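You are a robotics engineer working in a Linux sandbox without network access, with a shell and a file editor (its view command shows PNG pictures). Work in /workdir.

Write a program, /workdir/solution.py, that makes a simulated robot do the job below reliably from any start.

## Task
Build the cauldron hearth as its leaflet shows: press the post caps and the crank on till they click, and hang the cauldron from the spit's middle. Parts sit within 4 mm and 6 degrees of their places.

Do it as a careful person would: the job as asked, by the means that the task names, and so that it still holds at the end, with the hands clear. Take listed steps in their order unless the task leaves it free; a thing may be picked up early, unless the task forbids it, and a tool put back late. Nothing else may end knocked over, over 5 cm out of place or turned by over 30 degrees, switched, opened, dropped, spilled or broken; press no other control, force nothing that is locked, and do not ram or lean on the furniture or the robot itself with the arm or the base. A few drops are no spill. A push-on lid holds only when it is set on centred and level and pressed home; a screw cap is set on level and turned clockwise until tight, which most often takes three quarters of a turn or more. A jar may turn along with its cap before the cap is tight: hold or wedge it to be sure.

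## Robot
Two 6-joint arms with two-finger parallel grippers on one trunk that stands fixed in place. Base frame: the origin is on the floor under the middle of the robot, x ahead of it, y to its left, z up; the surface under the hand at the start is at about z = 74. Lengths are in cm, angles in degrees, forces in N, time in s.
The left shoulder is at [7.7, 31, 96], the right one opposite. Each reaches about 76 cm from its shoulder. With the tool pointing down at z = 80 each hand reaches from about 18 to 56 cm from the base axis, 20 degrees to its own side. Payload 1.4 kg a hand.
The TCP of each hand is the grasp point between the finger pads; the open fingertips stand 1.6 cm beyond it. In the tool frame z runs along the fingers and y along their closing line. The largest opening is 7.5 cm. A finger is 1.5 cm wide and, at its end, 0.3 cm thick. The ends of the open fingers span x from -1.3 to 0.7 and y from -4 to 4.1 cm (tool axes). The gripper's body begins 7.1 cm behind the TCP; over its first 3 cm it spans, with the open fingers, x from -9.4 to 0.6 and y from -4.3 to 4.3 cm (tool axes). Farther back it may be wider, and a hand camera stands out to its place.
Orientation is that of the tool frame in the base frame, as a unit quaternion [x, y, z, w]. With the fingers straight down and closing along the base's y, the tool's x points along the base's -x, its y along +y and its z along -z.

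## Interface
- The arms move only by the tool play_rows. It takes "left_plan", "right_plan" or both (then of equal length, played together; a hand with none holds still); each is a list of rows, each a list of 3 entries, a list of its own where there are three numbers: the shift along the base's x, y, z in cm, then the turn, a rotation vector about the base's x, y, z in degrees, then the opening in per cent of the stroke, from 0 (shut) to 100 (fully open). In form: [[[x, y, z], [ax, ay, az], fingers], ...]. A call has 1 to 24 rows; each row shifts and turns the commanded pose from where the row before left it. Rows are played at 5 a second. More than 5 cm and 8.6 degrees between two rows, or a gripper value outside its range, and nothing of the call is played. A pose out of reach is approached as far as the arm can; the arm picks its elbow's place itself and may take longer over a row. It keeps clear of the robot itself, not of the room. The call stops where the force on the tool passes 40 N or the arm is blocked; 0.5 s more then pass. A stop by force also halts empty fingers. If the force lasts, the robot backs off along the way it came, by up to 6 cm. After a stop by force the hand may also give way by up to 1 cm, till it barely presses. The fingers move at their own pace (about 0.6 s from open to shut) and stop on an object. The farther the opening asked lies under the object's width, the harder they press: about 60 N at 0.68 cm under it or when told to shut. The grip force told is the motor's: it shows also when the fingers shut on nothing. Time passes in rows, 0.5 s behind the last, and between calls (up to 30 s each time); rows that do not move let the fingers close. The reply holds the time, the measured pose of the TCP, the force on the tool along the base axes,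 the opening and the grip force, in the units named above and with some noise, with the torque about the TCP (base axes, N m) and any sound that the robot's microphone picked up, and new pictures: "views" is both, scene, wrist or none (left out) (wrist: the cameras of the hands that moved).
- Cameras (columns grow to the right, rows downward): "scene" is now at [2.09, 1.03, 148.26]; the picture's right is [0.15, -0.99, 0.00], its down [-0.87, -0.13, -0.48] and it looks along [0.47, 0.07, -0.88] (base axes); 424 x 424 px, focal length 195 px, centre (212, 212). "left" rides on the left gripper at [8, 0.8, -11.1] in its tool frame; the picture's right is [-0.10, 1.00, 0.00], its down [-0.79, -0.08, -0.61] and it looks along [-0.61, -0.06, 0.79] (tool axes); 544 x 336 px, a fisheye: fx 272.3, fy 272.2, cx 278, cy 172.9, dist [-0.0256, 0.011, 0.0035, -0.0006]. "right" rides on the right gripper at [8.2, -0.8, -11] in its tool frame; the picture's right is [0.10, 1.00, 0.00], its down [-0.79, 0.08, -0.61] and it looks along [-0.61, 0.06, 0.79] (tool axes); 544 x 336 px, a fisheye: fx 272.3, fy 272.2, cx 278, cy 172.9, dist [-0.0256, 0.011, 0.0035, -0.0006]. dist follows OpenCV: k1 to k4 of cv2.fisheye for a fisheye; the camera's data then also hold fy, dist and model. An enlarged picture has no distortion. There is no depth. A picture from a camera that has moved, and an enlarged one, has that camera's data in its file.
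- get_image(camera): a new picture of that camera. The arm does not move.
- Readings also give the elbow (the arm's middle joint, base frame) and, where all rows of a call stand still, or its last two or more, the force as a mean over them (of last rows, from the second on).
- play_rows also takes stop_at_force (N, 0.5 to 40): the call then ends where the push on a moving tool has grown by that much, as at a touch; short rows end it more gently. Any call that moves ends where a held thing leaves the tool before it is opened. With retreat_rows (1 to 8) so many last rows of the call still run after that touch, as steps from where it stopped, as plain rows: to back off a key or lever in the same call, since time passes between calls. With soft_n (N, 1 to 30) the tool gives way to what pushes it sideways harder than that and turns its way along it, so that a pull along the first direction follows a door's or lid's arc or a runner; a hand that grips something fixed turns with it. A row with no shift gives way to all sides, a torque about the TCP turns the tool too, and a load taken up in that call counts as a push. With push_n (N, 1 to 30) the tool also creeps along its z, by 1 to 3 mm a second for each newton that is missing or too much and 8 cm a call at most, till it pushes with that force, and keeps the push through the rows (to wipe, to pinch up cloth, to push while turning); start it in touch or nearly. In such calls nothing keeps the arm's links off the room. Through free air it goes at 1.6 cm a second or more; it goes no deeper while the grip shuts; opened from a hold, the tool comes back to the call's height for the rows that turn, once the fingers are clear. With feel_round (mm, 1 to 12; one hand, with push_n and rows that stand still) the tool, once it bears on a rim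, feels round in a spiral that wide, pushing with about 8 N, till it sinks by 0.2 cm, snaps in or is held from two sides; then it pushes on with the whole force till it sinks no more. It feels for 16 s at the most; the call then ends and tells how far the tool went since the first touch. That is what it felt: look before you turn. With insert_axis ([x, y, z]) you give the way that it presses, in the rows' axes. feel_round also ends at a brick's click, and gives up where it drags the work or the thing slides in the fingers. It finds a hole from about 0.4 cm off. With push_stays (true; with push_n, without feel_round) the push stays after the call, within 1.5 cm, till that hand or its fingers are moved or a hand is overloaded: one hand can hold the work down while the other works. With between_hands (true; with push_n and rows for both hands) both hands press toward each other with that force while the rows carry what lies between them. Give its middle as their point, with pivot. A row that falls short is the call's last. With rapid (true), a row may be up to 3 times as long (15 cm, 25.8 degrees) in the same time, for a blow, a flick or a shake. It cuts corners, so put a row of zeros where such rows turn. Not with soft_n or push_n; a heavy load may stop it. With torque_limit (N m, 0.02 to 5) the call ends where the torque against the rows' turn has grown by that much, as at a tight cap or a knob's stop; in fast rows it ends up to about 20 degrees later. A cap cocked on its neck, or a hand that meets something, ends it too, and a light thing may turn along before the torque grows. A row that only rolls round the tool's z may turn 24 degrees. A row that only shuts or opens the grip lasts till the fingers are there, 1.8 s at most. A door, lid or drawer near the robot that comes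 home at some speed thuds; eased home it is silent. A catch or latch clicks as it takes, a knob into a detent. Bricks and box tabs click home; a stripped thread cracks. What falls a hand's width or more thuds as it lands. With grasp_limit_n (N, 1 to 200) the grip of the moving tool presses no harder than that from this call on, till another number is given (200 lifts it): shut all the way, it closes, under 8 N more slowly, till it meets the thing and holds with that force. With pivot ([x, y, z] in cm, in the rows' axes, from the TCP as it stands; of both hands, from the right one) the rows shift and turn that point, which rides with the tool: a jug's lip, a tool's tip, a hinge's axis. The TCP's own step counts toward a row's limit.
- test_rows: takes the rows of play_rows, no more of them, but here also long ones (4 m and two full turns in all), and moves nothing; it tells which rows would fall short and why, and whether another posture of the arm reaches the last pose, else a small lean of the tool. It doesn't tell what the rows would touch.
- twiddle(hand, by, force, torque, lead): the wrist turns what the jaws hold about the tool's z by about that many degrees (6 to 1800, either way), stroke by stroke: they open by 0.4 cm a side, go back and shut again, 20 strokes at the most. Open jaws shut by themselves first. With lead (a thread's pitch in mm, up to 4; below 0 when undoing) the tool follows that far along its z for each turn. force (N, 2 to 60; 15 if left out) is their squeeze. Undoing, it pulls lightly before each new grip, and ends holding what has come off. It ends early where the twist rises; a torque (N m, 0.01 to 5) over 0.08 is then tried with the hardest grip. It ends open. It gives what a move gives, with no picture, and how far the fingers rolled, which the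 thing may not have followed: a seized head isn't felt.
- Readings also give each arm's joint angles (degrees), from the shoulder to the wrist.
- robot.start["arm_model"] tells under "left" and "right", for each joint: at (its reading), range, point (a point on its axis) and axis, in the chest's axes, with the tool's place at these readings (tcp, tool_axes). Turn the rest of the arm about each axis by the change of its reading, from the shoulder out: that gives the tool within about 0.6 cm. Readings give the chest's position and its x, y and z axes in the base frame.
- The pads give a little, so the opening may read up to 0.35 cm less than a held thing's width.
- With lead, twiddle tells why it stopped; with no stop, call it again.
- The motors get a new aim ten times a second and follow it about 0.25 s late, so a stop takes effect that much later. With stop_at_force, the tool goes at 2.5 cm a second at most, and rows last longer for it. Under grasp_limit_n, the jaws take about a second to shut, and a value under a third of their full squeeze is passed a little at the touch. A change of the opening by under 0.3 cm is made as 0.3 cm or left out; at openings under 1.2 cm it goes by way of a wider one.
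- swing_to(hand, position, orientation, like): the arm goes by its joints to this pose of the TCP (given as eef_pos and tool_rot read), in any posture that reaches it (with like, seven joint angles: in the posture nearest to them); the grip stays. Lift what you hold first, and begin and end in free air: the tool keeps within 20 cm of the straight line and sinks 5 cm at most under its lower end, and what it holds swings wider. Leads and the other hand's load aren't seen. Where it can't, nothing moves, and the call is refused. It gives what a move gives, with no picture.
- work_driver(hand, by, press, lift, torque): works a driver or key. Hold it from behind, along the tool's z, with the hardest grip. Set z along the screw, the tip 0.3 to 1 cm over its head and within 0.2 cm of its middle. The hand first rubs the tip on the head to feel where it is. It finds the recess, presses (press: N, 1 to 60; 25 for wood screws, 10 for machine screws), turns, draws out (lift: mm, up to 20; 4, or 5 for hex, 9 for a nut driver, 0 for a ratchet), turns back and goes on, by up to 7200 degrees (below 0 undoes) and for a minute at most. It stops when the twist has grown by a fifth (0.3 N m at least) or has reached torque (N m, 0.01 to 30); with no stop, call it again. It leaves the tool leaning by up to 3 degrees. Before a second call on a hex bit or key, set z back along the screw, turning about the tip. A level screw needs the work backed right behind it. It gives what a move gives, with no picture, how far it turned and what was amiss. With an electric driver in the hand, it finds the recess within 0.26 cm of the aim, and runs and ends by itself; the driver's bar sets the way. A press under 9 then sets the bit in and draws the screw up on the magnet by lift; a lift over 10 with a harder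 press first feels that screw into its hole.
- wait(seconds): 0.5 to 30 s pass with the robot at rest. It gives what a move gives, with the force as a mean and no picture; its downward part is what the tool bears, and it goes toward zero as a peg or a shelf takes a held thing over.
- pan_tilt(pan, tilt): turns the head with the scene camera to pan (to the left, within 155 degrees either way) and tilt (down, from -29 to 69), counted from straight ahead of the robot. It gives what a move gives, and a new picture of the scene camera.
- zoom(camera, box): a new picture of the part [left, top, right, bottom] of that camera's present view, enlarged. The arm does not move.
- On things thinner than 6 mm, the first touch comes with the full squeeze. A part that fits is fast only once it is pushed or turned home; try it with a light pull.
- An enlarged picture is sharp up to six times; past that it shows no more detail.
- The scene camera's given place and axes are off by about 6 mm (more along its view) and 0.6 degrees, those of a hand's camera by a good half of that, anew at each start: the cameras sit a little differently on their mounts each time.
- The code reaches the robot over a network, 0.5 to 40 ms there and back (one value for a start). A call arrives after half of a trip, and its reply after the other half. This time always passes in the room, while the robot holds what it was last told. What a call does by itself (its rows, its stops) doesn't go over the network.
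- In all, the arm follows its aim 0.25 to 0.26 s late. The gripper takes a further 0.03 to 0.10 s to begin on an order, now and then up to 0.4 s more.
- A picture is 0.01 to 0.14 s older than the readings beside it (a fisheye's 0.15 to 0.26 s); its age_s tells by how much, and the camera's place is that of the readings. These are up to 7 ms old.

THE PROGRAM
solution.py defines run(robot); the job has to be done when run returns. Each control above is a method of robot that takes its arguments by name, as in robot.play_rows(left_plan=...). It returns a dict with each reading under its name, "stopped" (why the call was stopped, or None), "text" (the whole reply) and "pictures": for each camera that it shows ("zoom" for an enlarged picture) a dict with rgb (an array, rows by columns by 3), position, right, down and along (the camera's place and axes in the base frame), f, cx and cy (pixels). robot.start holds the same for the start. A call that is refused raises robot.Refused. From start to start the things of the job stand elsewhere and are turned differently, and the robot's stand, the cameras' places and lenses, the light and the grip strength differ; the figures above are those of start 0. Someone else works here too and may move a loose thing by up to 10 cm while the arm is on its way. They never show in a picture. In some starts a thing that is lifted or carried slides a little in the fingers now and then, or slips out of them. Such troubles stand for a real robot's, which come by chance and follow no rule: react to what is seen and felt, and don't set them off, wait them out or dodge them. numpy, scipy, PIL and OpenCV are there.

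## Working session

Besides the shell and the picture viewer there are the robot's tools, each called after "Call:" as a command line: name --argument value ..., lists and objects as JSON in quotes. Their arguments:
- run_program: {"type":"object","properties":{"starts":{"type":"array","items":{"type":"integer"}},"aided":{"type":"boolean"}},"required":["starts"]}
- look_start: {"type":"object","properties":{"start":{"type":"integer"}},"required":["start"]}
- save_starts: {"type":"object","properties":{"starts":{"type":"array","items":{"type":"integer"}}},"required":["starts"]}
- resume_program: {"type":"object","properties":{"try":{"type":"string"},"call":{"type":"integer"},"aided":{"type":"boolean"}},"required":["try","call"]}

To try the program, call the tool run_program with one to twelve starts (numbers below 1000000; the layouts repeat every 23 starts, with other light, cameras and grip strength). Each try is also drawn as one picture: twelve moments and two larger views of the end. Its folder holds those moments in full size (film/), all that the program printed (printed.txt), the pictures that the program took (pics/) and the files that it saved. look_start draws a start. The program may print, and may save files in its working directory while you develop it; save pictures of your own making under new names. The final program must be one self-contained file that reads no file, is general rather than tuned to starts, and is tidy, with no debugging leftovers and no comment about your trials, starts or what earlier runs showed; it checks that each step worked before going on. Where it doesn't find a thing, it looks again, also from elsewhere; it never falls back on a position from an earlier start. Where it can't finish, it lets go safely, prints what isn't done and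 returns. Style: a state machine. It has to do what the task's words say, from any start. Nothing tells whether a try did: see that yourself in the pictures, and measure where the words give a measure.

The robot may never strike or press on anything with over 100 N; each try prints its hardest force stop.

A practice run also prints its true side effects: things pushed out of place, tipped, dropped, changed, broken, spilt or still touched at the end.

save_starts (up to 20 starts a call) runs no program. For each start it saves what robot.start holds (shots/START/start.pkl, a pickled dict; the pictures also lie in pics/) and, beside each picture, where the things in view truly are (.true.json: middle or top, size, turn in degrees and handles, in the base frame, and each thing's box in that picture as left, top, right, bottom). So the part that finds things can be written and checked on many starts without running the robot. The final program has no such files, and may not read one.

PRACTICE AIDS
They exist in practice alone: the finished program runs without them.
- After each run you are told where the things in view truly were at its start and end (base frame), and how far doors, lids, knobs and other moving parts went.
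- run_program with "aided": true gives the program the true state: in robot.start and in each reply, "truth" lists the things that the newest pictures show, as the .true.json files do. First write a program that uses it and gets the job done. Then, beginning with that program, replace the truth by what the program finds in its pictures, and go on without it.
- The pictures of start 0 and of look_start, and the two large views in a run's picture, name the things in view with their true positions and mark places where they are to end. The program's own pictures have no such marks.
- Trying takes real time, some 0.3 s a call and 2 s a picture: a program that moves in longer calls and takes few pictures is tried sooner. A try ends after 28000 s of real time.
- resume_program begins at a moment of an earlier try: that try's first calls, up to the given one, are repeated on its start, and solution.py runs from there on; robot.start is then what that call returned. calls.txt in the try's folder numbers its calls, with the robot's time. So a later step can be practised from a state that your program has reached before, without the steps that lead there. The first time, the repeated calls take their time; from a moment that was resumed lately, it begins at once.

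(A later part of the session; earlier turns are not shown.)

```bash
cd /workdir && cat src/60_arm.py && cat src/65_seats.py
```

```text
# ---------------------------------------------------------------- the arms

class Setback(Exception):
    """A step went wrong; the job takes stock and tries again."""


def camera_pose(picture):
    axes = np.c_[picture["right"], picture["down"], picture["along"]]
    return pose(Rotation.from_matrix(axes).as_matrix(), picture["position"])


# Where a camera looks, in the tool frame, to see past the fingers; and the ways the hand may be turned for it.
PAST_FINGERS = unit((-0.33, 0, 0.94))
GLANCES = np.array([aim(yaw, pitch, roll) for yaw in range(-140, 141, 20) for pitch in range(-15, 61, 15)
                    for roll in range(-30, 31, 15)])

# How far a part may slide in the fingers from one look to the next.
SLIDE = spread((0.1, 0.03, 0.1), (0.6, 1.5, 0.6))
# The share of what the last look told about the hand that the next one has to confirm.
FORGETTING = 0.35


class Arm:
    """One arm: where its hand truly is, what it has been told, and what it holds."""

    def __init__(self, robot, world, name):
        self.robot, self.world, self.name = robot, world, name
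        self.side = 1 if name == "left" else -1
        self.chain = Chain(self.side)
        self.lens = {key: robot.start["pictures"][name][key] for key in ("f", "cx", "cy")}
        self.frame_size = np.array(np.shape(robot.start["pictures"][name]["rgb"])[1::-1])
        self.command = self.tool(robot.start)
        mount = inverse(self.command) @ camera_pose(robot.start["pictures"][name])
        self.calibration = Calibration(self.chain, mount)
        self.bias, self.opening = pose(), STROKE
        self.sag, self.heading = np.zeros((2, 6))
        self.effort, self.contact = np.zeros((2, 3))
        self.held = self.other = self.grip = None
        self.read(robot.start)
        self.goal = self.q

    def tool(self, reply):
        return pose(Rotation.from_quat(reply[self.name + "_tool_rot"]).as_matrix(), reply[self.name + "_eef_pos"])

    def read(self, reply):
        self.reading, self.width = self.tool(reply), reply[self.name + "_width"]
        self.force = np.array(reply.get(self.name + "_mean force", reply[self.name + "_ft_force"]))
        self.q = self.chain.inverse(self.reading)
        self.hand = Frame(self.bias @ self.calibration.truth(self.q))
        if self.held:
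            self.held.parent = self.hand

    def is_empty(self):
        """Whether the fingers have shut farther than what they were to grip would let them."""
        return self.width < max(self.grip[0] - 0.6, 0.15)

    def holds_well(self):
        """Whether the held part is as thick as the fingers stand open, some way in from the edges of their pads."""
        x, y, z = carry(self.held.local, self.held.shape.dots).T
        y = y[(z < 1.45) & (x < 0.55) & (x > z - 2)]
        return len(y) > 0 and np.ptp(y) > self.width - 0.25

    def dots(self):
        links, sizes = arm_balls(self.chain, self.q[None])
        return ball_dots(np.r_[links[0], hand_centres(self.hand.T[None], self.width)[0]], np.r_[sizes, BALLS[:, 3]])

    def load(self):
        return carry(self.held.local, self.held.shape.dots[::6]) if self.held else None

    def aloft(self, T):
        """How high above the ground the hand and its load are in each of a stack of poses."""
        points = np.concatenate([hand_centres(T, self.width + LEAVE_SLACK), carry(T, self.load())], 1)
        return (points[..., 2] - self.world.level(points) - np.r_[BALLS[:, 3], 0 * self.load()[:, 0]]).min(1)

    def screens(self, margin):
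        half = self.width / 2 + 0.1
        return [Frame(shift(0, y, 0), self.hand, shape, margin) for y, shape in zip((half, -half, 0), PIECES)]

    # -- moving

    def play(self, commands, rest=2, **options):
        """Play commanded poses and some rows at rest."""
        rows, percent = [], float(np.clip(100 * self.opening / STROKE, 0, 100))
        for T in list(commands) + [None] * rest:
            x = np.zeros(6) if T is None else twist(T, self.command)
            self.command = nudge(self.command, x)
            n = int(max(np.linalg.norm(x[:3]) / 4.8, np.degrees(np.linalg.norm(x[3:])) / 8.3)) + 1
            rows += [[(x[:3] / n).tolist(), np.degrees(x[3:] / n).tolist(), percent]] * n
        for chunk in np.array_split(np.arange(len(rows)), (len(rows) + 23) // 24):
            reply = self.robot.play_rows(**{self.name + "_plan": [rows[i] for i in chunk]}, **options)
            self.read(reply)
            self.world.clicked |= "snap" in reply["text"] or "click" in reply["text"]
            if reply["stopped"] or "out of reach" in reply["text"]:
                self.start_afresh()
                raise Setback(reply["stopped"] or f"the {self.name} arm fell short")

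    def start_afresh(self):
        """The robot has dropped part of what it was told: go on from where the arm is."""
        self.command, self.goal, self.effort = self.chain.forward(self.q + self.sag), self.q, np.zeros(3)

    def lags(self, cm):
        return max(np.divide(gap(self.chain.forward(self.goal), self.reading), (1, 2.5))) > cm

    def at_ease(self):
        """Learn each joint's sag from how it has followed its command, now that nothing touches the hand.

        More than a joint can sag means that the robot's command differs from the one on record."""
        if self.lags(1):
            self.play([], 5)
        if self.lags(2):
            self.start_afresh()
        sag = self.sag + 0.6 * (self.goal - self.q)
        self.sag = np.clip(sag, -0.8, 0.8)
        self.command = nudge(self.command, twist(*self.chain.forward(self.q + [self.sag, sag])))
        self.goal, self.effort = self.q, np.zeros(3)

    def order(self, q, torques=0.0):
        """The command that takes the joints on to a posture, against their friction, if nothing is in the way."""
        if leeway(q) < -3:
            self.goal = self.q
            raise Setback("a pose is out of reach")
        self.heading = np.clip(self.heading + (q - self.goal) / 0.15, -1, 1)
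        self.goal = q
        return self.chain.forward(q + self.sag + self.heading * DRAG + torques * GIVE)

    def line(self, poses, step):
        """Commands along straight lines through true poses."""
        commands = []
        for T in poses:
            start = self.bias @ self.calibration.truth(self.goal)
            x = twist(T, start)
            n = int(max(np.linalg.norm(x[:3]), np.degrees(np.linalg.norm(x[3:])) / 2.5) / step) + 1
            way = np.array([nudge(start, x * k / n) for k in range(1, n + 1)])
            commands += map(self.order, self.calibration.posture(inverse(self.bias) @ way))
        return commands

    def glide(self, *poses, step=1.0, **options):
        """Move straight through free air."""
        self.play(self.line(poses, step), 3, **options)
        self.at_ease()

    def lead(self, poses, **options):
        """Glide so that the held part goes through some poses."""
        self.glide(*[T @ inverse(self.held.local) for T in poses], **options)

    def settle(self, T, point=(0, 0, 0), within=0.06, way=np.zeros(3), **options):
        """Glide to a pose, and again till a point of the tool is close enough to its place; less so along a way."""
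        for allowance in (1, 1, 1, 1.3, 1.6, 2, 2.4, 2.8):
            self.glide(T, step=0.6, **options)
            miss = carry(self.hand.T, point) - carry(T, point)
            if np.linalg.norm(miss - 0.7 * way * (miss @ way)) < within * allowance:
                break

    def bear(self, point, *stages):
        """Work in touch. Each stage is a pose to aim at, the force with which a point of the tool
        is to bear on what it meets there, and the rows to take for it."""
        commands, start, effort = [], self.bias @ self.calibration.truth(self.goal), self.effort
        for T, force, rows in stages:
            for k in np.arange(1, rows + 1) / rows:
                q = self.calibration.posture(inverse(self.bias) @ nudge(start, k * twist(T, start)))
                commands.append(self.order(q, self.chain.torques(q, carry(T, point), (1 - k) * effort + k * force)))
            start, effort = T, force * np.ones(3)
        self.effort, self.contact = effort, point
        self.play(commands, 3)

    def relax(self, by=np.inf):
        """Stay, and bear so many newtons less on whatever the hand meets."""
        force = np.linalg.norm(self.effort)
        self.bear(self.contact, (self.hand.T, unit(self.effort) * max(force - by, 0), 1 + int(min(force, by) / 4)))

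    def travel(self, T, margin=2.0):
        """Go to a pose round whatever is in the way."""
        goal, space = self.calibration.posture(T), Space(self, floor=self.world.headroom())
        path = None
        for room in (margin, margin / 2) if leeway(goal) > -1 else ():
            path = space.route(goal, room) if path is None else path
        if path is None:
            raise Setback("no way leads there")
        self.bias = pose()
        self.play([self.order(q) for q in path])
        self.at_ease()

    def park(self, margin=2.5):
        T = pose(aim(20 * self.side), (26, 42 * self.side, 101))
        if gap(T, self.hand.T)[0] > 4:
            self.travel(T, margin)

    def open(self, width, **options):
        self.opening = min(width, STROKE)
        self.play([], 4, **options)

    # -- looking

    def look(self, point, radius):
        """An enlarged picture of what lies within a radius of a point."""
        camera = Frame(self.calibration.mount, self.hand)
        x, y, z = d = carry(inverse(camera.T), point)
        f, off_axis = self.lens["f"], max(np.hypot(x, y), 1e-6)
        centre = np.array([self.lens["cx"], self.lens["cy"]]) + f * np.arctan2(off_axis, z) * d[:2] / off_axis
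        half = int(np.clip(f * np.arctan2(radius, np.linalg.norm(d)), 50, 160))
        left, top = np.clip(centre, half, self.frame_size - half).astype(int) - half
        box = [int(v) for v in (left, top, left + 2 * half, top + 2 * half)]
        picture = self.robot.zoom(camera=self.name, box=box)["pictures"]["zoom"]
        view = View(self.name, picture, camera, self.screens(0.1) + self.other.screens(0.4))
        view.doubt = self.calibration.doubt(self.q)
        return view

    def viewpoints(self, point, distances, margin, but=()):
        """Poses from which the camera sees a point, the camera's places, and what speaks against each."""
        eye = self.calibration.mount[:3, 3]
        T = np.vstack([pose(GLANCES, point - GLANCES @ (eye + d * PAST_FINGERS)) for d in distances])
        space, eyes = Space(self, alone=True, floor=self.world.headroom()), carry(T, eye)
        cost = space.cost(T, self.width, margin, self.load())
        live = np.isfinite(cost)
        cost[live] += 12 * Space(self, but, alone=True).screened(eyes[live], point, 1.5)
        cost[live] += np.abs(self.calibration.posture(T[live]) - self.q).max(1) / 100
        return T, eyes, cost + np.repeat(distances, len(GLANCES)) / 4

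    def refine(self, views, parts):
        """Fit the hand and some parts to views just taken; gives the support of the slab and of each part."""
        view, things, bodies = views[0], self.world.things(), [self.world.slab] + parts
        self.hand.T = nudge(self.hand.T, FORGETTING * twist(self.calibration.truth(self.q), self.hand.T))
        free = [Free(self.hand, view.doubt)] + [Free(part, part.doubt) for part in parts]
        fits = []
        for shifted in (bodies, parts, []):
            farthest = 0
            for body, variable in zip(bodies, free):
                variable.reset()
                edges = Edges(view, body, things)
                if body in shifted and len(edges) > 25:
                    pixels = best_shift([edges], 0.5 * edges.scale())
                    take_shift([edges], pixels, variable)
                    farthest = max(farthest, np.linalg.norm(pixels))
            edges = fit([(v, body) for body in bodies for v in views], free, things, (12, 8, 5, 3, 3))
            backing = [support([e for e in edges if e.body is body]) for body in bodies]
            worth = sum(backing) + backing[1] - 0.002 * sum(variable.surprise() for variable in free)
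            fits.append((worth, backing, [(variable.frame.local, variable.covariance) for variable in free]))
            if farthest < 6:
                break
        _, backing, ((self.hand.local, _), *found) = max(fits, key=lambda f: f[0])
        self.bias = self.hand.T @ inverse(self.calibration.truth(self.q))
        for part, (part.local, covariance) in zip(parts, found):
            part.doubt = covariance + (about(SLIDE, part.local[:3, 3]) if part is self.held else spread(0.05, 0.3))
        return backing

    def refit(self, views, part, guesses, doubt):
        """Fit a part from each of several guesses at its pose and keep the best; gives its support.

        A pose counts less if little of the part would show in it, or if it is turned far from the first guess."""
        things, fits = self.world.things(), []
        for part.T in guesses:
            free = Free(part, doubt)
            edges = [Edges(views[-1], part, things)]
            take_shift(edges, best_shift(edges, 27), free)
            edges = fit([(view, part) for view in views], [free], things, (12, 8, 5, 3), 150)
            fits.append((support(edges), sum(len(e) * e.step for e in edges), gap(part.T, guesses[0])[1],
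                         part.local, free.covariance + spread(0.1, 1)))
        enough = max(f[1] for f in fits) / 2 + 1
        backing, _, _, part.local, part.doubt = max(fits, key=lambda f: f[0] * min(f[1] / enough, 1) - f[2] / 2500)
        return backing

    def regain(self, views, before):
        """Find the held part again after it has slid or swung far in the fingers; gives its support."""
        pad, down = shift(0, 0, 0.7), unit(-self.hand.T[2, :3] * (1, 0, 1))
        moves = [(degrees, outward * EZ) for degrees in (0, 7, -7, *range(15, 350, 15)) for outward in (0, 0.7)]
        moves += [(degrees, drop * down) for degrees in (0, 10, -10) for drop in (0.6, 1.2, 1.8, 2.4)]
        guesses = [self.hand.T @ pad @ pose(turn(EY, degrees), move) @ inverse(pad) @ before for degrees, move in moves]
        return self.refit(views, self.held, guesses, about(spread((0.4, 0.05, 0.4), (3, 6, 3)), before[:3, 3]))

    def measure(self, views, parts, guesses=()):
        """Settle where some parts are, and the hand that sees them; tells whether the first of them is there."""
        part, before = parts[0], parts[0].local
        if len(guesses) > 1:
            self.refit(views, part, guesses, part.doubt)
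        backing = self.refine(views, parts)[1]
        if backing < 0.63 and part is self.held:
            backing = self.regain(views, before)
        for seated in parts:
            if seated.seat:
                seated.seat.rest(seated)
        part.backing, part.sure = backing, backing > 0.45
        if not part.sure:
            part.local = before
        elif not part.seat:
            return not self.world.flips(part, views[-1:])
        return part.sure

    def sees(self, parts, point=None, guesses=()):
        """Look at a part, and at a point if that is away from it; tells whether it is about where it is thought to be."""
        part = parts[0]
        views = [self.look(part.middle, part.shape.radius + 1.5)]
        if point is not None and np.linalg.norm(point - part.middle) + part.shape.radius > 5:
            views.insert(0, self.look(point, 3.5))
        return self.measure(views, parts, guesses)

    def sight(self, parts, point=None, guesses=()):
        if not self.sees(parts, point, guesses):
            raise Setback(f"the {parts[0].kind.name} isn't where it was")

    def calibrate(self):
        """Look at the slab from many postures and learn how the readings differ from the truth."""
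        slab, calibration = self.world.slab, self.calibration
        for _ in range(16):
            known = len(calibration.views)
            if known == 10:
                break
            margin = 5.0 if known < 2 else 3.0
            T, eyes, cost = self.viewpoints(slab.T[:3, 3], [self.world.rng.uniform(22, 28) + 3 * (known < 2)], margin)
            cost[(eyes - slab.T[:3, 3])[:, 2] < 15] = np.inf
            choice = self.world.rng.permutation(np.flatnonzero(cost < cost.min() + (0.3 if known < 2 else 2.5)))[:60]
            postures = calibration.posture(T[choice])
            news = [calibration.novelty(q) - np.abs(q - self.q).max() / 150 for q in postures]
            self.travel(T[choice[np.argmax(news)]], margin - 1)
            backing, camera, covariance = self.world.find_camera(self.look(slab.T[:3, 3], 12), known < 4)
            if backing > 0.75:
                calibration.learn(self.q, camera, covariance / 2)
                self.hand = Frame(calibration.truth(self.q))
        return len(calibration.views) > 5


# ---------------------------------------------------------------- where the parts belong

FIRM_PUSH, HARDEST_PUSH = 17, 28


class Seat:
    """A part's place in the model.

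    The part comes in along way (in its own axes). Its tip meets the opening when it has depth left to go;
    it is carried there from stand_off short of its place and pushed in with push newtons. turns are the
    angles about its own z at which it may be put on, each with its drawback. lows are the sides that may
    lead when it has to enter leaning. The seat yields by give before it resists. play is how far the part can
    shift (cm) and turn (degrees) in its place."""

    def __init__(self, kind, base, local, depth, stand_off, way=-EZ, tip=(0, 0, 0), push=3.0, clicks=False,
                 turns=((0, 0.0),), lows=(), give=0.0, play=((0.1, 0.1, 0.03), (0.5, 0.5, 1))):
        self.kind, self.base, self.local, self.part = kind, base, local, None
        self.turns, self.turn, self.lows = turns, 0, np.reshape(lows, (-1, 3))
        self.depth, self.stand_off, self.push, self.clicks = depth, stand_off, push, clicks
        self.entry = depth - min(0.45, 0.55 * depth)
        self.local_way, self.tip = np.array(way, float), np.array(tip, float)
        self.give, self.play, self.clicked = give, play, False
        self.setbacks = self.presses = self.adjustments = 0
        self.earlier = []

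    @property
    def bases(self):
        """The parts that it rests on."""
        return [self.base.part] if isinstance(self.base, Seat) else []

    @property
    def T(self):
        if not isinstance(self.base, Seat):
            return self.base.T @ self.local
        nominal = self.base.T
        return (self.base.kind.nearest(self.base.part.T, nominal) if self.base.part else nominal) @ self.turned()

    def yet_to_come(self):
        """The parts that aren't on yet but will be by this seat's turn."""
        return [Frame(seat.T, shape=seat.kind.shape) for seat in self.earlier if not seat.part]

    def turned(self):
        return self.local @ pose(turn(EZ, self.turn))

    @property
    def way(self):
        return self.T[:3, :3] @ self.local_way

    def short(self, distance):
        return shift(-distance * self.way) @ self.T

    def course(self):
        """The part's poses from its place outward."""
        return [self.short(d) for d in (0, self.depth, self.stand_off)]

    def watch(self):
        T = self.course()[-2]
        return carry(T, self.tip), self.way, T

    def miss(self, part):
        """How far (cm) a part's tip lies short of its place and beside it, and by how many degrees it is turned."""
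        T = self.kind.nearest(part.T, self.T)
        off = carry(self.T, self.tip) - carry(T, self.tip)
        return off @ self.way, np.linalg.norm(np.cross(off, self.way)), gap(T, self.T)[1]

    def has_entered(self, part, slack=0.0):
        short, beside, _ = self.miss(part)
        return short < self.entry + slack and beside < 0.35 and abs(part.T[:3, 2] @ self.T[:3, 2]) > 0.98

    def holds(self, part, slack=0.3):
        short, beside, turned = self.miss(part)
        return np.hypot(max(short, 0), beside) < slack and turned < 17 * slack

    def awry(self, part):
        """How far a part that is on still needs adjusting, as a share of what will pass."""
        return 0.0

    def way_out(self, part):
        """The poses by which a part gets clear, if it is in the seat or at its opening."""
        short, beside, _ = self.miss(part)
        if short < self.depth + 1 and beside < 1:
            return [shift(-(1.5 + max(self.depth - short, 0)) * self.way) @ part.T]
        return []

    def guesses(self, part):
        """The poses that a part may have come to once it was let go here."""
        return [part.T, self.kind.nearest(self.T, part.T)]

    def rest(self, part):
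        """Keep the estimate of a seated part within the play that it has there."""
        T, (cm, degrees) = self.kind.nearest(self.T, part.T), self.play
        axes, limit = self.T[:3, :3], np.array([cm, np.radians(degrees)])
        part.T = nudge(T, (np.clip(twist(part.T, T).reshape(2, 3) @ axes, -limit, limit) @ axes.T).ravel())
        part.doubt = spread(np.minimum(cm, 0.3), np.minimum(degrees, 5), part.parent.T[:3, :3].T @ axes)

    def strain(self, arm, hands):
        """What speaks against each of some hand poses for pressing a part till it clicks."""
        if not self.clicks:
            return 0.0
        strength = arm.chain.strength(arm.calibration.posture(hands), self.T[:3, 3], self.way)
        return 30 * np.maximum(np.nan_to_num(FIRM_PUSH / strength) - 0.7, 0) ** 2

    def costs(self, grips, space):
        """For each grip the least that speaks against it here, and the turn and the twin that go with that."""
        costs = []
        for self.turn, drawback in self.turns:
            drawback += self.strain(space.arm, self.T @ grips.poses)
            costs.append(grips.costs(space, self.course(), LEAVE_SLACK, self.watch()) + drawback)
        best = np.hstack(costs).argmin(1)
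        return np.hstack(costs).min(1), np.array(self.turns)[best // costs[0].shape[1], 0], best % costs[0].shape[1]


class LogSeat(Seat):
    """A log may roll between the pins till the second lies beside it; the third goes on both."""

    def __init__(self, kind, slab, pile):
        z, depth = (1.91, 0.5) if len(pile) == 2 else (0.7, 1.9)
        super().__init__(kind, slab, pose(ALONG_Y, (*WOODPILE, z)), depth, 5.5 - z, way=EY, push=1.0)
        self.pile, self.below, self.entry = pile, pile[:], max(self.entry, 0.9)

    @property
    def bases(self):
        return [seat.part for seat in self.below]

    @property
    def T(self):
        first = self.pile[0].part
        x = -0.71 if first and first.local[0, 3] < WOODPILE[0] else 0.71
        return self.base.T @ shift((x, -x, 0)[len(self.below)], 0, 0) @ self.local

    def guesses(self, part):
        return super().guesses(part) if self.below else [self.base.T @ shift(x, 0, 0) @ self.local for x in (0.7, 0, -0.7)]

    def holds(self, part, slack=0.3):
        x, y, z = np.abs(part.local[:3, 3] - carry(inverse(self.base.T), self.T[:3, 3]))
        roll, skew = (0.1, 0) if self.below else (1.4, 15)
        return x < slack + roll and y < 0.85 and z < slack and self.miss(part)[2] < 17 * slack + skew

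    def awry(self, part):
        return max(abs(log.local[1, 3] - WOODPILE[1]) for log in [part, *self.bases]) / 0.2

    def rest(self, part):
        alone = not self.below and not self.pile[1].part
        self.play = (1.5 if alone else 0.1, 0.05, 1.0), (1, 20 if alone else 2, 1)
        super().rest(part)


class PostSeat(Seat):
    """A post that is jolted may jam in its socket at a slant, in degrees toward the leaflet."""

    def __init__(self, kind, slab, socket):
        super().__init__(kind, slab, shift(*socket, -HOLE_DEPTH), HOLE_DEPTH, 5.0, lows=rectangle(0.54, 0.72, 0),
                         play=((0.03, 0.03, 0.02), (0.3, 0.2, 1)))
        self.slant = 0.0

    @property
    def T(self):
        return super().T @ pose(turn(EY, self.slant))


class SpitSeat(Seat):
    """The spit lies in the forks as the posts happen to lean."""

    def __init__(self, kind, slab, posts):
        super().__init__(kind, slab, pose(ALONG_Y, (RECESS[0], 0, SPIT_HEIGHT)), 1.4, 4.0, way=EY,
                         play=((0.05, 0.03, 0.3), (0.2, 0.4, 1)))
        self.posts = posts

    @property
    def bases(self):
        return [seat.part for seat in self.posts]

    @property
    def T(self):
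        nominal = self.base.T @ self.local
        if not all(self.bases):
            return nominal
        left, right = (carry(post.T, (0, 0, SPIT_HEIGHT + HOLE_DEPTH)) for post in self.bases)
        return pose(turn_onto(nominal[:3, 2], left - right) @ nominal[:3, :3], (left + right) / 2)


class CrankSeat(Seat):
    """The right hand puts the crank on, turned as it suits, while the left holds the spit by its knob."""

    def __init__(self, *args, **more):
        super().__init__(*args, **more)
        self.entry = 0.62

    def costs(self, grips, space):
        cost, turns, twins = super().costs(grips, space)
        return cost + (np.inf if space.arm.side > 0 else 0), turns, twins

    def guesses(self, part):
        return [part.T @ pose(R) for R in spins(15)]

    def holds(self, part, slack=0.3):
        """Whether it is on, whichever way it points."""
        short, beside, _ = self.miss(part)
        return np.hypot(max(short, 0), beside) < slack and angle(part.T[:3, 2], self.way) < 17 * slack

    def awry(self, part):
        return gap(part.T, self.T)[1] / 3.5

    def arc(self, part, share):
        """The crank's poses while it is turned for a share of the way till it hangs down."""
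        R = self.T[:3, :3].T @ part.T[:3, :3]
        degrees = np.degrees(np.arctan2(R[1, 0], R[0, 0]))
        return [self.T @ pose(turn(EZ, degrees * (1 - k))) for k in np.linspace(0, share, 7)]


class HookSeat(Seat):
    """The cauldron, held by its hook, is let down beside the spit and drawn up to it."""

    # From the seat outward: the x and z of the spit's axis in the cauldron's frame.
    COURSE = ((0.0, 8.25), (0.3, 7.95), (0.9, 7.6), (2.2, 7.6), (4.4, 7.6), (4.4, 4.5), (4.4, -2.0))

    @property
    def T(self):
        """Halfway between the spit's middle and the hearth's, as the spit has play along its axis."""
        T = super().T
        return T @ shift(0, carry(inverse(T), self.base.T[:3, 3])[1] / 2, 0)

    def course(self):
        return [self.T @ shift(-x, 0, HOOK_HEIGHT - z) for x, z in self.COURSE]

    def way_out(self, part):
        course = self.course()
        distances = [self.kind.apart(T, part.T) for T in course]
        return course[max(np.argmin(distances), 1):] if min(distances) < 2.5 else []

    def watch(self):
        return carry(self.T, self.tip), self.way, self.course()[2]


def make_seats(world):
    """The seats in the order of the leaflet's steps."""
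    kinds, slab = world.kinds, world.slab

    def on_slab(name, place, z, depth, stand_off, **more):
        return Seat(kinds[name], slab, shift(*place, z), depth, stand_off, **more)

    def on_spit(sort, name, z, depth, **more):
        return sort(kinds[name], spit, pose(turn(EZ, 90), (0, 0, z)), depth, depth + 2.5, way=EZ, **more)

    logs = []
    for _ in range(3):
        logs.append(LogSeat(kinds["log"], slab, logs))
    rim = circle(0.3, 0, 8)
    posts = [PostSeat(kinds["post"], slab, socket) for socket in SOCKETS]
    spit = SpitSeat(kinds["spit"], slab, posts)
    gear = dict(tip=(0, 0, 0.39), push=1.5, give=0.9, play=((0.04, 0.04, 0.3), (2, 2, 1)))
    hook = inverse(pose(ALONG_Y)) @ pose(turn(EZ, 180), (0, 0, -HOOK_HEIGHT))
    seats = [on_slab("flame", RECESS, -RECESS_DEPTH, RECESS_DEPTH, 4.5),
             on_slab("ring", RECESS, 0, 2.0 - RECESS_DEPTH, 5.5),
             *logs,
             on_slab("toadstool", TOADSTOOL_HOLE, -HOLE_DEPTH, HOLE_DEPTH, 4.5, lows=rim),
             on_slab("pumpkin", PUMPKIN_HOLE, -HOLE_DEPTH, HOLE_DEPTH, 4.5, lows=rim),
             *posts, spit,
             *[Seat(kinds["cap"], post, shift(0, 0, POST_LENGTH - CAP_DEPTH), CAP_DEPTH, 3.5, clicks=True)
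               for post in posts],
             on_spit(Seat, "big gear", -9.23, 2.76, **gear),
             on_spit(Seat, "little gear", -10.03, 1.96, **gear),
             on_spit(CrankSeat, "crank", -10.45, 1.15, push=2.5, clicks=True, play=((0.03, 0.03, 0.1), (0.5, 0.5, 5)),
                     turns=[(a, abs(a) / 45) for a in (0, 45, -45, 90, -90, 135, -135)]),
             HookSeat(kinds["cauldron"], spit, hook, 1.0, 4.0, tip=(0, 0, HOOK_HEIGHT))]
    for i, seat in enumerate(seats):
        seat.earlier = seats[:i]
    return seats
```

```bash
cd /workdir && cat src/20_vision.py src/25_colour.py
```

```text
# ---------------------------------------------------------------- fitting shapes to pictures

# Log colour is split into brightness and two tints; tints count more, as shadows leave them alone.
TINTS = np.array([[1 / 3, 1 / 3, 1 / 3], [1.6, -1.6, 0], [0, 1.3, -1.3]], np.float32)
# How far (cm) a body's whole outline may seem swollen or shrunk by gloss and blur.
OUTLINE_DOUBT = 0.008


class View:
    """An enlarged (pinhole) picture, the frame of its camera and the pieces of the robot that may show in it."""

    def __init__(self, source, picture, camera, screens=()):
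        self.source, self.camera, self.screens = source, camera, list(screens)
        self.balance = self.doubt = None
        self.rgb = np.asarray(picture["rgb"])
        self.f = picture["f"]
        self.centre = np.array([picture["cx"], picture["cy"]]) - 0.5
        self.size = np.array(self.rgb.shape[1::-1])
        smooth = cv2.GaussianBlur(self.rgb.astype(np.float32), (0, 0), 0.8)
        self.tone = np.log(smooth + 14) @ TINTS.T

    @cached_property
    def light(self):
        """The picture in linear light, in which blur doesn't shift an edge toward its dark side."""
        return cv2.GaussianBlur((self.rgb / np.float32(255)) ** 2.2, (0, 0), 0.7)

    def project(self, points):
        d = carry(inverse(self.camera.T), points)
        return self.centre + self.f * d[..., :2] / np.maximum(d[..., 2:], 0.5)

    def rays(self, pixels):
        d = np.c_[(np.atleast_2d(pixels) - self.centre) / self.f, np.ones(len(np.atleast_2d(pixels)))]
        return unit(d @ self.camera.T[:3, :3].T)

    def at_height(self, pixels, z):
        eye, d = self.camera.T[:3, 3], self.rays(pixels)
        return eye + d * ((z - eye[2]) / d[:, 2])[:, None]

    def holds(self, pixels, border=0):
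        return np.all((pixels >= border) & (pixels <= self.size - 1 - border), axis=-1)

    def sample(self, pixels, image=None):
        grid = pixels.reshape(len(pixels), -1, 2).astype(np.float32)
        out = cv2.remap(self.tone if image is None else image, grid, None, cv2.INTER_LINEAR,
                        borderMode=cv2.BORDER_REPLICATE)
        return out.reshape(pixels.shape[:-1] + out.shape[2:])

    def hidden(self, points, bodies):
        hit = np.zeros(len(points), bool)
        eye = self.camera.T[:3, 3]
        length = np.linalg.norm(points - eye, axis=1)
        rays = (points - eye) / length[:, None]
        for body in bodies + self.screens:
            T, reach = body.T, body.shape.radius + body.margin
            to = carry(T, body.shape.centre) - eye
            along = rays @ to
            near = np.flatnonzero(~hit & (to @ to - along ** 2 < reach ** 2) & (along - reach < length))
            if len(near):
                back = inverse(T)
                hit[near] = body.shape.blocks(carry(back, eye), carry(back, points[near]), body.margin)
        return hit


class Edges:
    """Points on the edges of a body that a view should show."""

    def __init__(self, view, body, others, most=260):
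        self.view, self.body = view, body
        shape, T = body.shape, body.T
        e = shape.edges
        eye = carry(inverse(T), view.camera.T[:3, 3])
        facing = (unit(eye - e[:, 0])[:, None] * e[:, 2:]).sum(2)
        contour = (facing[:, 0] > 0) != (facing[:, 1] > 0)
        drawn = shape.sharp | (shape.kind != OUTLINE)
        chosen = np.flatnonzero(contour | (drawn & (facing.min(1) > 0.15)))
        ends = view.project(carry(T, e[chosen, :2]))
        length = np.linalg.norm(ends[:, 1] - ends[:, 0], axis=1)
        length *= view.holds(ends, -60).any(1) & (length < 900)
        total = np.cumsum(length)
        self.step = max(3.0, length.sum() / most)
        at = np.arange(self.step / 2, length.sum(), self.step)
        k = np.minimum(np.searchsorted(total, at), len(total) - 1)
        part = ((total[k] - at) / length[k])[:, None]
        index = chosen[k]
        points = e[index, 0] * part + e[index, 1] * (1 - part)
        sight = unit(points - eye)
        outward = unit(e[index, 2] + e[index, 3])
        across = unit(np.cross(sight, e[index, 1] - e[index, 0]))
        across *= np.where(contour[index] & ((across * outward).sum(1) < 0), -1, 1)[:, None]
        smooth = contour[index] & ~shape.sharp[index]
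        across[smooth] = unit(outward - sight * (outward * sight).sum(1, keepdims=True))[smooth]
        world = carry(T, points)
        keep = view.holds(view.project(world), 3)
        keep[keep] = ~shape.blocks(eye, points[keep])
        self.own = int(keep.sum())
        keep[keep] = ~view.hidden(world[keep], [b for b in others if b is not body])
        self.points, self.across = points[keep], across[keep]
        self.kind, self.contour = shape.kind[index][keep], contour[index][keep]
        self.main = self.contour | (self.kind != OUTLINE)
        self.place()

    def __len__(self):
        return len(self.points)

    def place(self):
        """Project the points and the directions across their edges."""
        T = self.body.T
        self.world = carry(T, self.points)
        self.pixels = self.view.project(self.world)
        along = np.cross(self.across @ T[:3, :3].T, unit(self.world - self.view.camera.T[:3, 3]))
        self.tangent = unit(self.view.project(self.world + 0.01 * along) - self.pixels)
        normal = self.tangent[:, ::-1] * [1, -1]
        outward = self.view.project(self.world + 0.01 * self.across @ T[:3, :3].T) - self.pixels
        self.normal = normal * np.sign((normal * outward).sum(1, keepdims=True))

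    def profile(self, pixels, reach, image=None):
        """The picture, pixel by pixel across each point's edge."""
        steps = np.arange(-reach, reach + 1)[None, :, None, None]
        side = np.array([-1.5, 0, 1.5])[None, None, :, None]
        grid = pixels[:, None, None] + steps * self.normal[:, None, None] + side * self.tangent[:, None, None]
        return self.view.sample(grid, image).mean(2)

    def steepest(self, pixels):
        """How far from these pixels the light changes fastest."""
        light, steps = self.profile(pixels, 3, self.view.light), np.arange(-2.5, 3)
        change = (light[:, 5] - light[:, 1]) / (light.mean(1) + 0.003) ** 2
        slope = np.maximum((np.diff(light, axis=1) * change[:, None]).sum(2), 0) ** 2 * np.exp(-steps ** 2 / 24)
        return slope @ steps / (slope.sum(1) + 1e-12)

    def response(self, pixels, reach):
        """How much the picture looks like each point's edge, pixel by pixel across it."""
        tone = self.profile(pixels, reach + 4)
        out = np.linalg.norm(tone[:, 5:-3] - tone[:, 3:-5], axis=2)
        joint = self.kind == JOINT
        if joint.any():
            grey = tone[joint, :, 0]
            middle = (grey[:, 3:-5] + 2 * grey[:, 4:-4] + grey[:, 5:-3]) / 4
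            sides = (grey[:, :-8] + grey[:, 1:-7] + grey[:, 7:-1] + grey[:, 8:]) / 4
            out[joint] = 1.5 * np.maximum(sides - middle, 0)
        return out

    def measure(self, reach):
        """Pick for each point the likeliest edge within reach; note where and how clear it is."""
        r = self.response(self.pixels, reach + 1)
        mid = r[:, 1:-1]
        peak = (mid >= r[:, :-2]) & (mid > r[:, 2:])
        steps = np.arange(-reach, reach + 1)
        worth = peak * mid / (mid + 0.2) * np.exp(-0.5 * (steps / (0.6 * reach)) ** 2)
        k = worth.argmax(1)
        i = np.arange(len(k))
        a, b, c = r[i, k], r[i, k + 1], r[i, k + 2]
        offset = steps[k] + np.clip(0.5 * (a - c) / np.minimum(a - 2 * b + c, -1e-6), -0.5, 0.5)
        offset += self.steepest(self.pixels + offset[:, None] * self.normal) * (self.kind != JOINT)
        self.found = self.pixels + offset[:, None] * self.normal
        self.clear = np.clip((b - 0.035) / 0.09, 0, 1) * (worth[i, k] > 0)
        self.weight = self.clear * worth[i, k] / (worth.sum(1) + 1e-6) * np.where(self.main, 1.0, 0.4)

    def miss(self):
        return ((self.pixels - self.found) * self.normal).sum(1)

    def pull(self):
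        """How each point's miss grows as the point moves in the room."""
        C = self.view.camera.T
        d = carry(inverse(C), self.world)
        n = self.normal
        g = np.c_[n, -(n * d[:, :2]).sum(1) / d[:, 2]] * (self.view.f / d[:, 2:])
        return g @ C[:3, :3].T

    def scale(self):
        """Pixels to the centimetre where the points are."""
        return self.view.f / np.linalg.norm(self.world.mean(0) - self.view.camera.T[:3, 3])

    def borne_out(self, cm=0.035):
        """How well each point lies on an edge of the picture, give or take so much."""
        return self.clear * np.exp(-0.5 * (self.miss() / max(1.3, cm * self.scale())) ** 2)

    def support(self, cm=0.035):
        """The share of the outline, rims and joints that is borne out."""
        return float(self.borne_out(cm)[self.main].mean()) if self.main.sum() > 3 else 0.0

    def evidence(self, flip):
        """Of the edges that a flip of the body would take elsewhere, the length borne out less that which isn't."""
        telltale = self.main & (np.abs(self.body.shape.distance(carry(flip, self.points), 0.3)) > 0.15)
        return (self.borne_out()[telltale] - 0.55).sum() * self.step / self.scale()


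def support(edges, cm=0.035):
    """The support of one body in several views, each counted by how much of it shows there."""
    return float(np.average([e.support(cm) for e in edges], weights=[len(e) + 1e-6 for e in edges]))


class Free:
    """A frame that a fit may move, with the covariance (in its parent's axes) that it has beforehand."""

    def __init__(self, frame, covariance):
        self.frame, self.mean, self.covariance = frame, frame.local.copy(), covariance
        self.axes = np.kron(np.eye(2), np.eye(3) if frame.parent is None else frame.parent.T[:3, :3])
        self.prior = np.linalg.inv(self.axes @ covariance @ self.axes.T)

    def centre(self):
        return self.mean if self.frame.parent is None else self.frame.parent.T @ self.mean

    def reset(self):
        self.frame.local = self.mean.copy()

    def surprise(self):
        """The square of how many standard deviations it has been moved."""
        x = twist(self.frame.T, self.centre())
        return x @ self.prior @ x


def fit(sights, free, others, reaches=(10, 7, 5, 3, 3), most=260):
    """Move the free frames till the bodies' edges lie on those of the pictures.

    sights are (view, body) pairs; others are the bodies that may stand in front.
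    Returns the edges of each sight; each Free gets the covariance that is left."""
    size = 6 * len(free)
    edges = []
    for reach in reaches:
        edges = [Edges(view, body, others, most) for view, body in sights]
        seen = [e for e in edges if len(e)]
        for e in seen:
            e.measure(reach)
        for _ in range(3 if free else 0):
            H, b = np.zeros((size, size)), np.zeros(size)
            for i, v in enumerate(free):
                s = slice(6 * i, 6 * i + 6)
                H[s, s] = v.prior
                b[s] = v.prior @ twist(v.frame.T, v.centre())
            for e in seen:
                miss, pull = e.miss(), e.pull()
                J = np.zeros((len(e), size))
                for i, v in enumerate(free):
                    sign = int(e.body.rides_on(v.frame)) - int(e.view.camera.rides_on(v.frame))
                    if sign:
                        J[:, 6 * i:6 * i + 6] = sign * np.c_[pull, np.cross(e.world - v.frame.T[:3, 3], pull)]
                noise = 0.5 + 0.25 * reach
                w = e.weight / (1 + (miss / (0.2 + 0.3 * reach)) ** 2) ** 2 / noise ** 2 * min(1, e.step / 8)
                swelling = e.contour * np.linalg.norm(pull, axis=1) * OUTLINE_DOUBT
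                shared = w * swelling / np.sqrt(1 + w @ swelling ** 2)
                H += (J.T * w) @ J - np.outer(shared @ J, shared @ J)
                b += J.T @ (w * miss) - (shared @ J) * (shared @ miss)
            C = np.linalg.inv(H)
            x = -C @ b
            for i, v in enumerate(free):
                s = slice(6 * i, 6 * i + 6)
                v.frame.T, v.covariance = nudge(v.frame.T, x[s]), v.axes.T @ C[s, s] @ v.axes
            for e in seen:
                e.place()
    return edges


def best_shift(edges, reach):
    """The shift (pixels) within reach that lays all these edges of one view on the picture's."""
    edges = [e for e in edges if len(e)]
    if not edges:
        return np.zeros(2)
    view = edges[0].view
    scale = max(1, int(np.ceil(reach / 9)))
    tone = cv2.GaussianBlur(view.tone, (0, 0), 0.6 * scale)
    du = cv2.Sobel(tone, -1, 1, 0, ksize=1) * scale
    dv = cv2.Sobel(tone, -1, 0, 1, ksize=1) * scale
    groove = cv2.GaussianBlur(tone[..., 0], (0, 0), 2 * scale) - tone[..., 0]
    steps = np.arange(-9, 10) * scale
    shifts = np.stack(np.meshgrid(steps, steps), -1).reshape(-1, 2)
    score = np.zeros(len(shifts))
    for e in edges:
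        grid, n = e.pixels[:, None] + shifts, e.normal[:, None, None]
        a, b = view.sample(grid, du), view.sample(grid, dv)
        across = np.linalg.norm(a * n[..., 0] + b * n[..., 1], axis=2)
        along = np.linalg.norm(a * n[..., 1] - b * n[..., 0], axis=2)
        r = np.maximum(np.where(e.kind[:, None] == JOINT, 3 * view.sample(grid, groove), across - along), 0)
        score += e.step * (r / (r + 0.15)).sum(0)
    score *= np.exp(-0.5 * (shifts ** 2).sum(1) / (2.0 * reach) ** 2)
    return shifts[score.argmax()].astype(float)


def take_shift(edges, pixels, free):
    """Move one free frame, as its prior likes best, so that these edges shift by so many pixels."""
    e = max(edges, key=len)
    if not len(e):
        return
    C = e.view.camera.T
    point = e.world.mean(0)
    d = carry(inverse(C), point)
    g = np.c_[np.eye(2), -d[:2] / d[2]] * e.view.f / d[2] @ C[:3, :3].T
    J = np.c_[g, np.cross(point - free.frame.T[:3, 3], g)] * (1 if e.body.rides_on(free.frame) else -1)
    P = np.linalg.inv(free.prior)
    free.frame.T = nudge(free.frame.T, P @ J.T @ np.linalg.solve(J @ P @ J.T + np.eye(2), pixels))


# ---------------------------------------------------------------- finding shapes by their colours

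# Tone of each material as against the board's, then its spread in brightness and in tint.
PALETTE = {
    "board": ((0.0, 0.0, 0.0), 0.4, 0.06), "table": ((0.2, -0.13, -0.09), 0.4, 0.055),
    "mat": ((-0.06, -0.92, -0.23), 0.35, 0.1), "holder": ((-0.1, -0.1, -0.1), 0.4, 0.06),
    "slab": ((-0.11, -0.33, -0.4), 0.25, 0.06), "paper": ((0.0, -0.32, -0.37), 0.6, 0.15),
    "white": ((0.3, -0.29, -0.32), 0.35, 0.08), "grey": ((-0.45, -0.3, -0.35), 0.35, 0.08),
    "black": ((-0.95, -0.3, -0.38), 0.35, 0.11), "steel": ((-0.1, -0.27, -0.33), 0.6, 0.11),
    "brass": ((-0.38, 0.05, 0.48), 0.45, 0.18), "copper": ((-0.43, 0.46, 0.13), 0.4, 0.14),
    "red": ((-0.42, 0.95, -0.22), 0.45, 0.26), "orange": ((-0.22, 0.58, 0.5), 0.4, 0.22),
    "bark": ((-0.55, -0.01, -0.18), 0.3, 0.07), "wood": ((-0.62, 0.25, 0.05), 0.35, 0.1),
    "brew": ((-0.36, -1.29, 1.05), 0.4, 0.3)}
GROUNDS = ("board", "table", "mat")
BEARINGS = directions(160)


class Skin:
    """Points on a shape, and the area that each stands for as seen from each bearing."""

    def __init__(self, shape):
        points, _, _, area = shape.surface(0.3)
        self.points, normals, self.colours, area = shape.surface(np.sqrt(len(points) * area / 260))
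        self.palette = sorted(set(self.colours))
        self.shown = np.array([area * np.maximum(normals @ d, 0) * ~shape.blocks(100 * d, self.points + 0.03 * normals)
                               for d in BEARINGS], np.float32)
        self.area = float(np.median(self.shown.sum(1)))


class Colours:
    """For each pixel of a view, how much more it looks like a given material than like its ground."""

    def __init__(self, view, bodies, slab):
        self.view = view
        self.tone = view.tone[::2, ::2] - view.balance
        self.ground = np.max([self.likeness(c) for c in GROUNDS], axis=0) + 0.003
        self.ground = np.maximum(self.ground, self.likeness("slab") * self.cover(slab, slab.shape.solids[:1]))
        self.known = np.zeros_like(self.ground)
        for body in bodies + view.screens:
            for colour in {s.colour for s in body.shape.solids}:
                cover = self.cover(body, [s for s in body.shape.solids if s.colour == colour])
                if cover.any():
                    self.known = np.maximum(self.known, cv2.dilate(cover, np.ones((5, 5))) * 4 * self.likeness(colour))
        self.maps = {}

    def likeness(self, colour):
        mean, light, tint = PALETTE[colour]
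        z = (self.tone - np.float32(mean)) / np.float32([light, tint, tint])
        return (1 + (z * z).sum(2) / 6) ** -4.5 * np.float32(0.06 / tint)

    def cover(self, body, solids):
        mask = np.zeros(self.tone.shape[:2], np.uint8)
        back = inverse(self.view.camera.T) @ body.T
        for solid in solids:
            d = carry(back, solid.points)
            d = d[d[:, 2] > 1]
            if len(d) > 2:
                pixels = (self.view.centre + self.view.f * d[:, :2] / d[:, 2:]) / 2
                cv2.fillConvexPoly(mask, cv2.convexHull(np.round(pixels).astype(np.int32)), 1)
        return mask

    def odds(self, colour, blur=0):
        if (colour, blur) not in self.maps:
            if blur:
                out = cv2.GaussianBlur(self.odds(colour), (0, 0), blur / 2)
            else:
                own = self.likeness(colour)
                out = (own - self.ground) / (own + self.ground + self.known)
            self.maps[colour, blur] = out
        return self.maps[colour, blur]

    def score(self, skin, R, p, blur=0.0):
        """For each pose, the area (cm2) that looks as it should less the area that doesn't, and all that shows."""
        C = self.view.camera.T
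        to_eye = C[:3, 3] - p
        shown = skin.shown[((np.einsum("nij,ni->nj", R, to_eye) - skin.points.mean(0)) @ BEARINGS.T).argmax(1)]
        d = (skin.points @ (C[:3, :3].T @ R).transpose(0, 2, 1) - (to_eye @ C[:3, :3])[:, None]).astype(np.float32)
        pixels = (np.float32(self.view.centre) + np.float32(self.view.f) * d[..., :2] / np.maximum(d[..., 2:], 1)) / 2
        blur = round(blur * self.view.f / np.linalg.norm(to_eye[0]) / 2) * 2
        total = np.zeros(len(p))
        for colour in skin.palette:
            k = skin.colours == colour
            odds = cv2.remap(self.odds(colour, blur), pixels[:, k], None, cv2.INTER_LINEAR)
            total += (odds * shown[:, k]).sum(1)
        return total, shown.sum(1)

    def spots(self, colour, z, area):
        """Patches of a colour that are about as large as the given area, as points at height z."""
        mask = (self.odds(colour, 3) > 0.25).astype(np.uint8)
        _, _, stats, centres = cv2.connectedComponentsWithStats(cv2.morphologyEx(mask, cv2.MORPH_CLOSE, np.ones((3, 3))))
        if len(centres) < 2:
            return []
        points = self.view.at_height(2 * centres[1:], z)
        size = stats[1:, 4] * (2 * np.linalg.norm(points - self.view.camera.T[:3, 3], axis=1) / self.view.f) ** 2 / area
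        return [(min(s, 1 / s), p) for s, p in zip(size, points) if 0.06 < s < 4]
```

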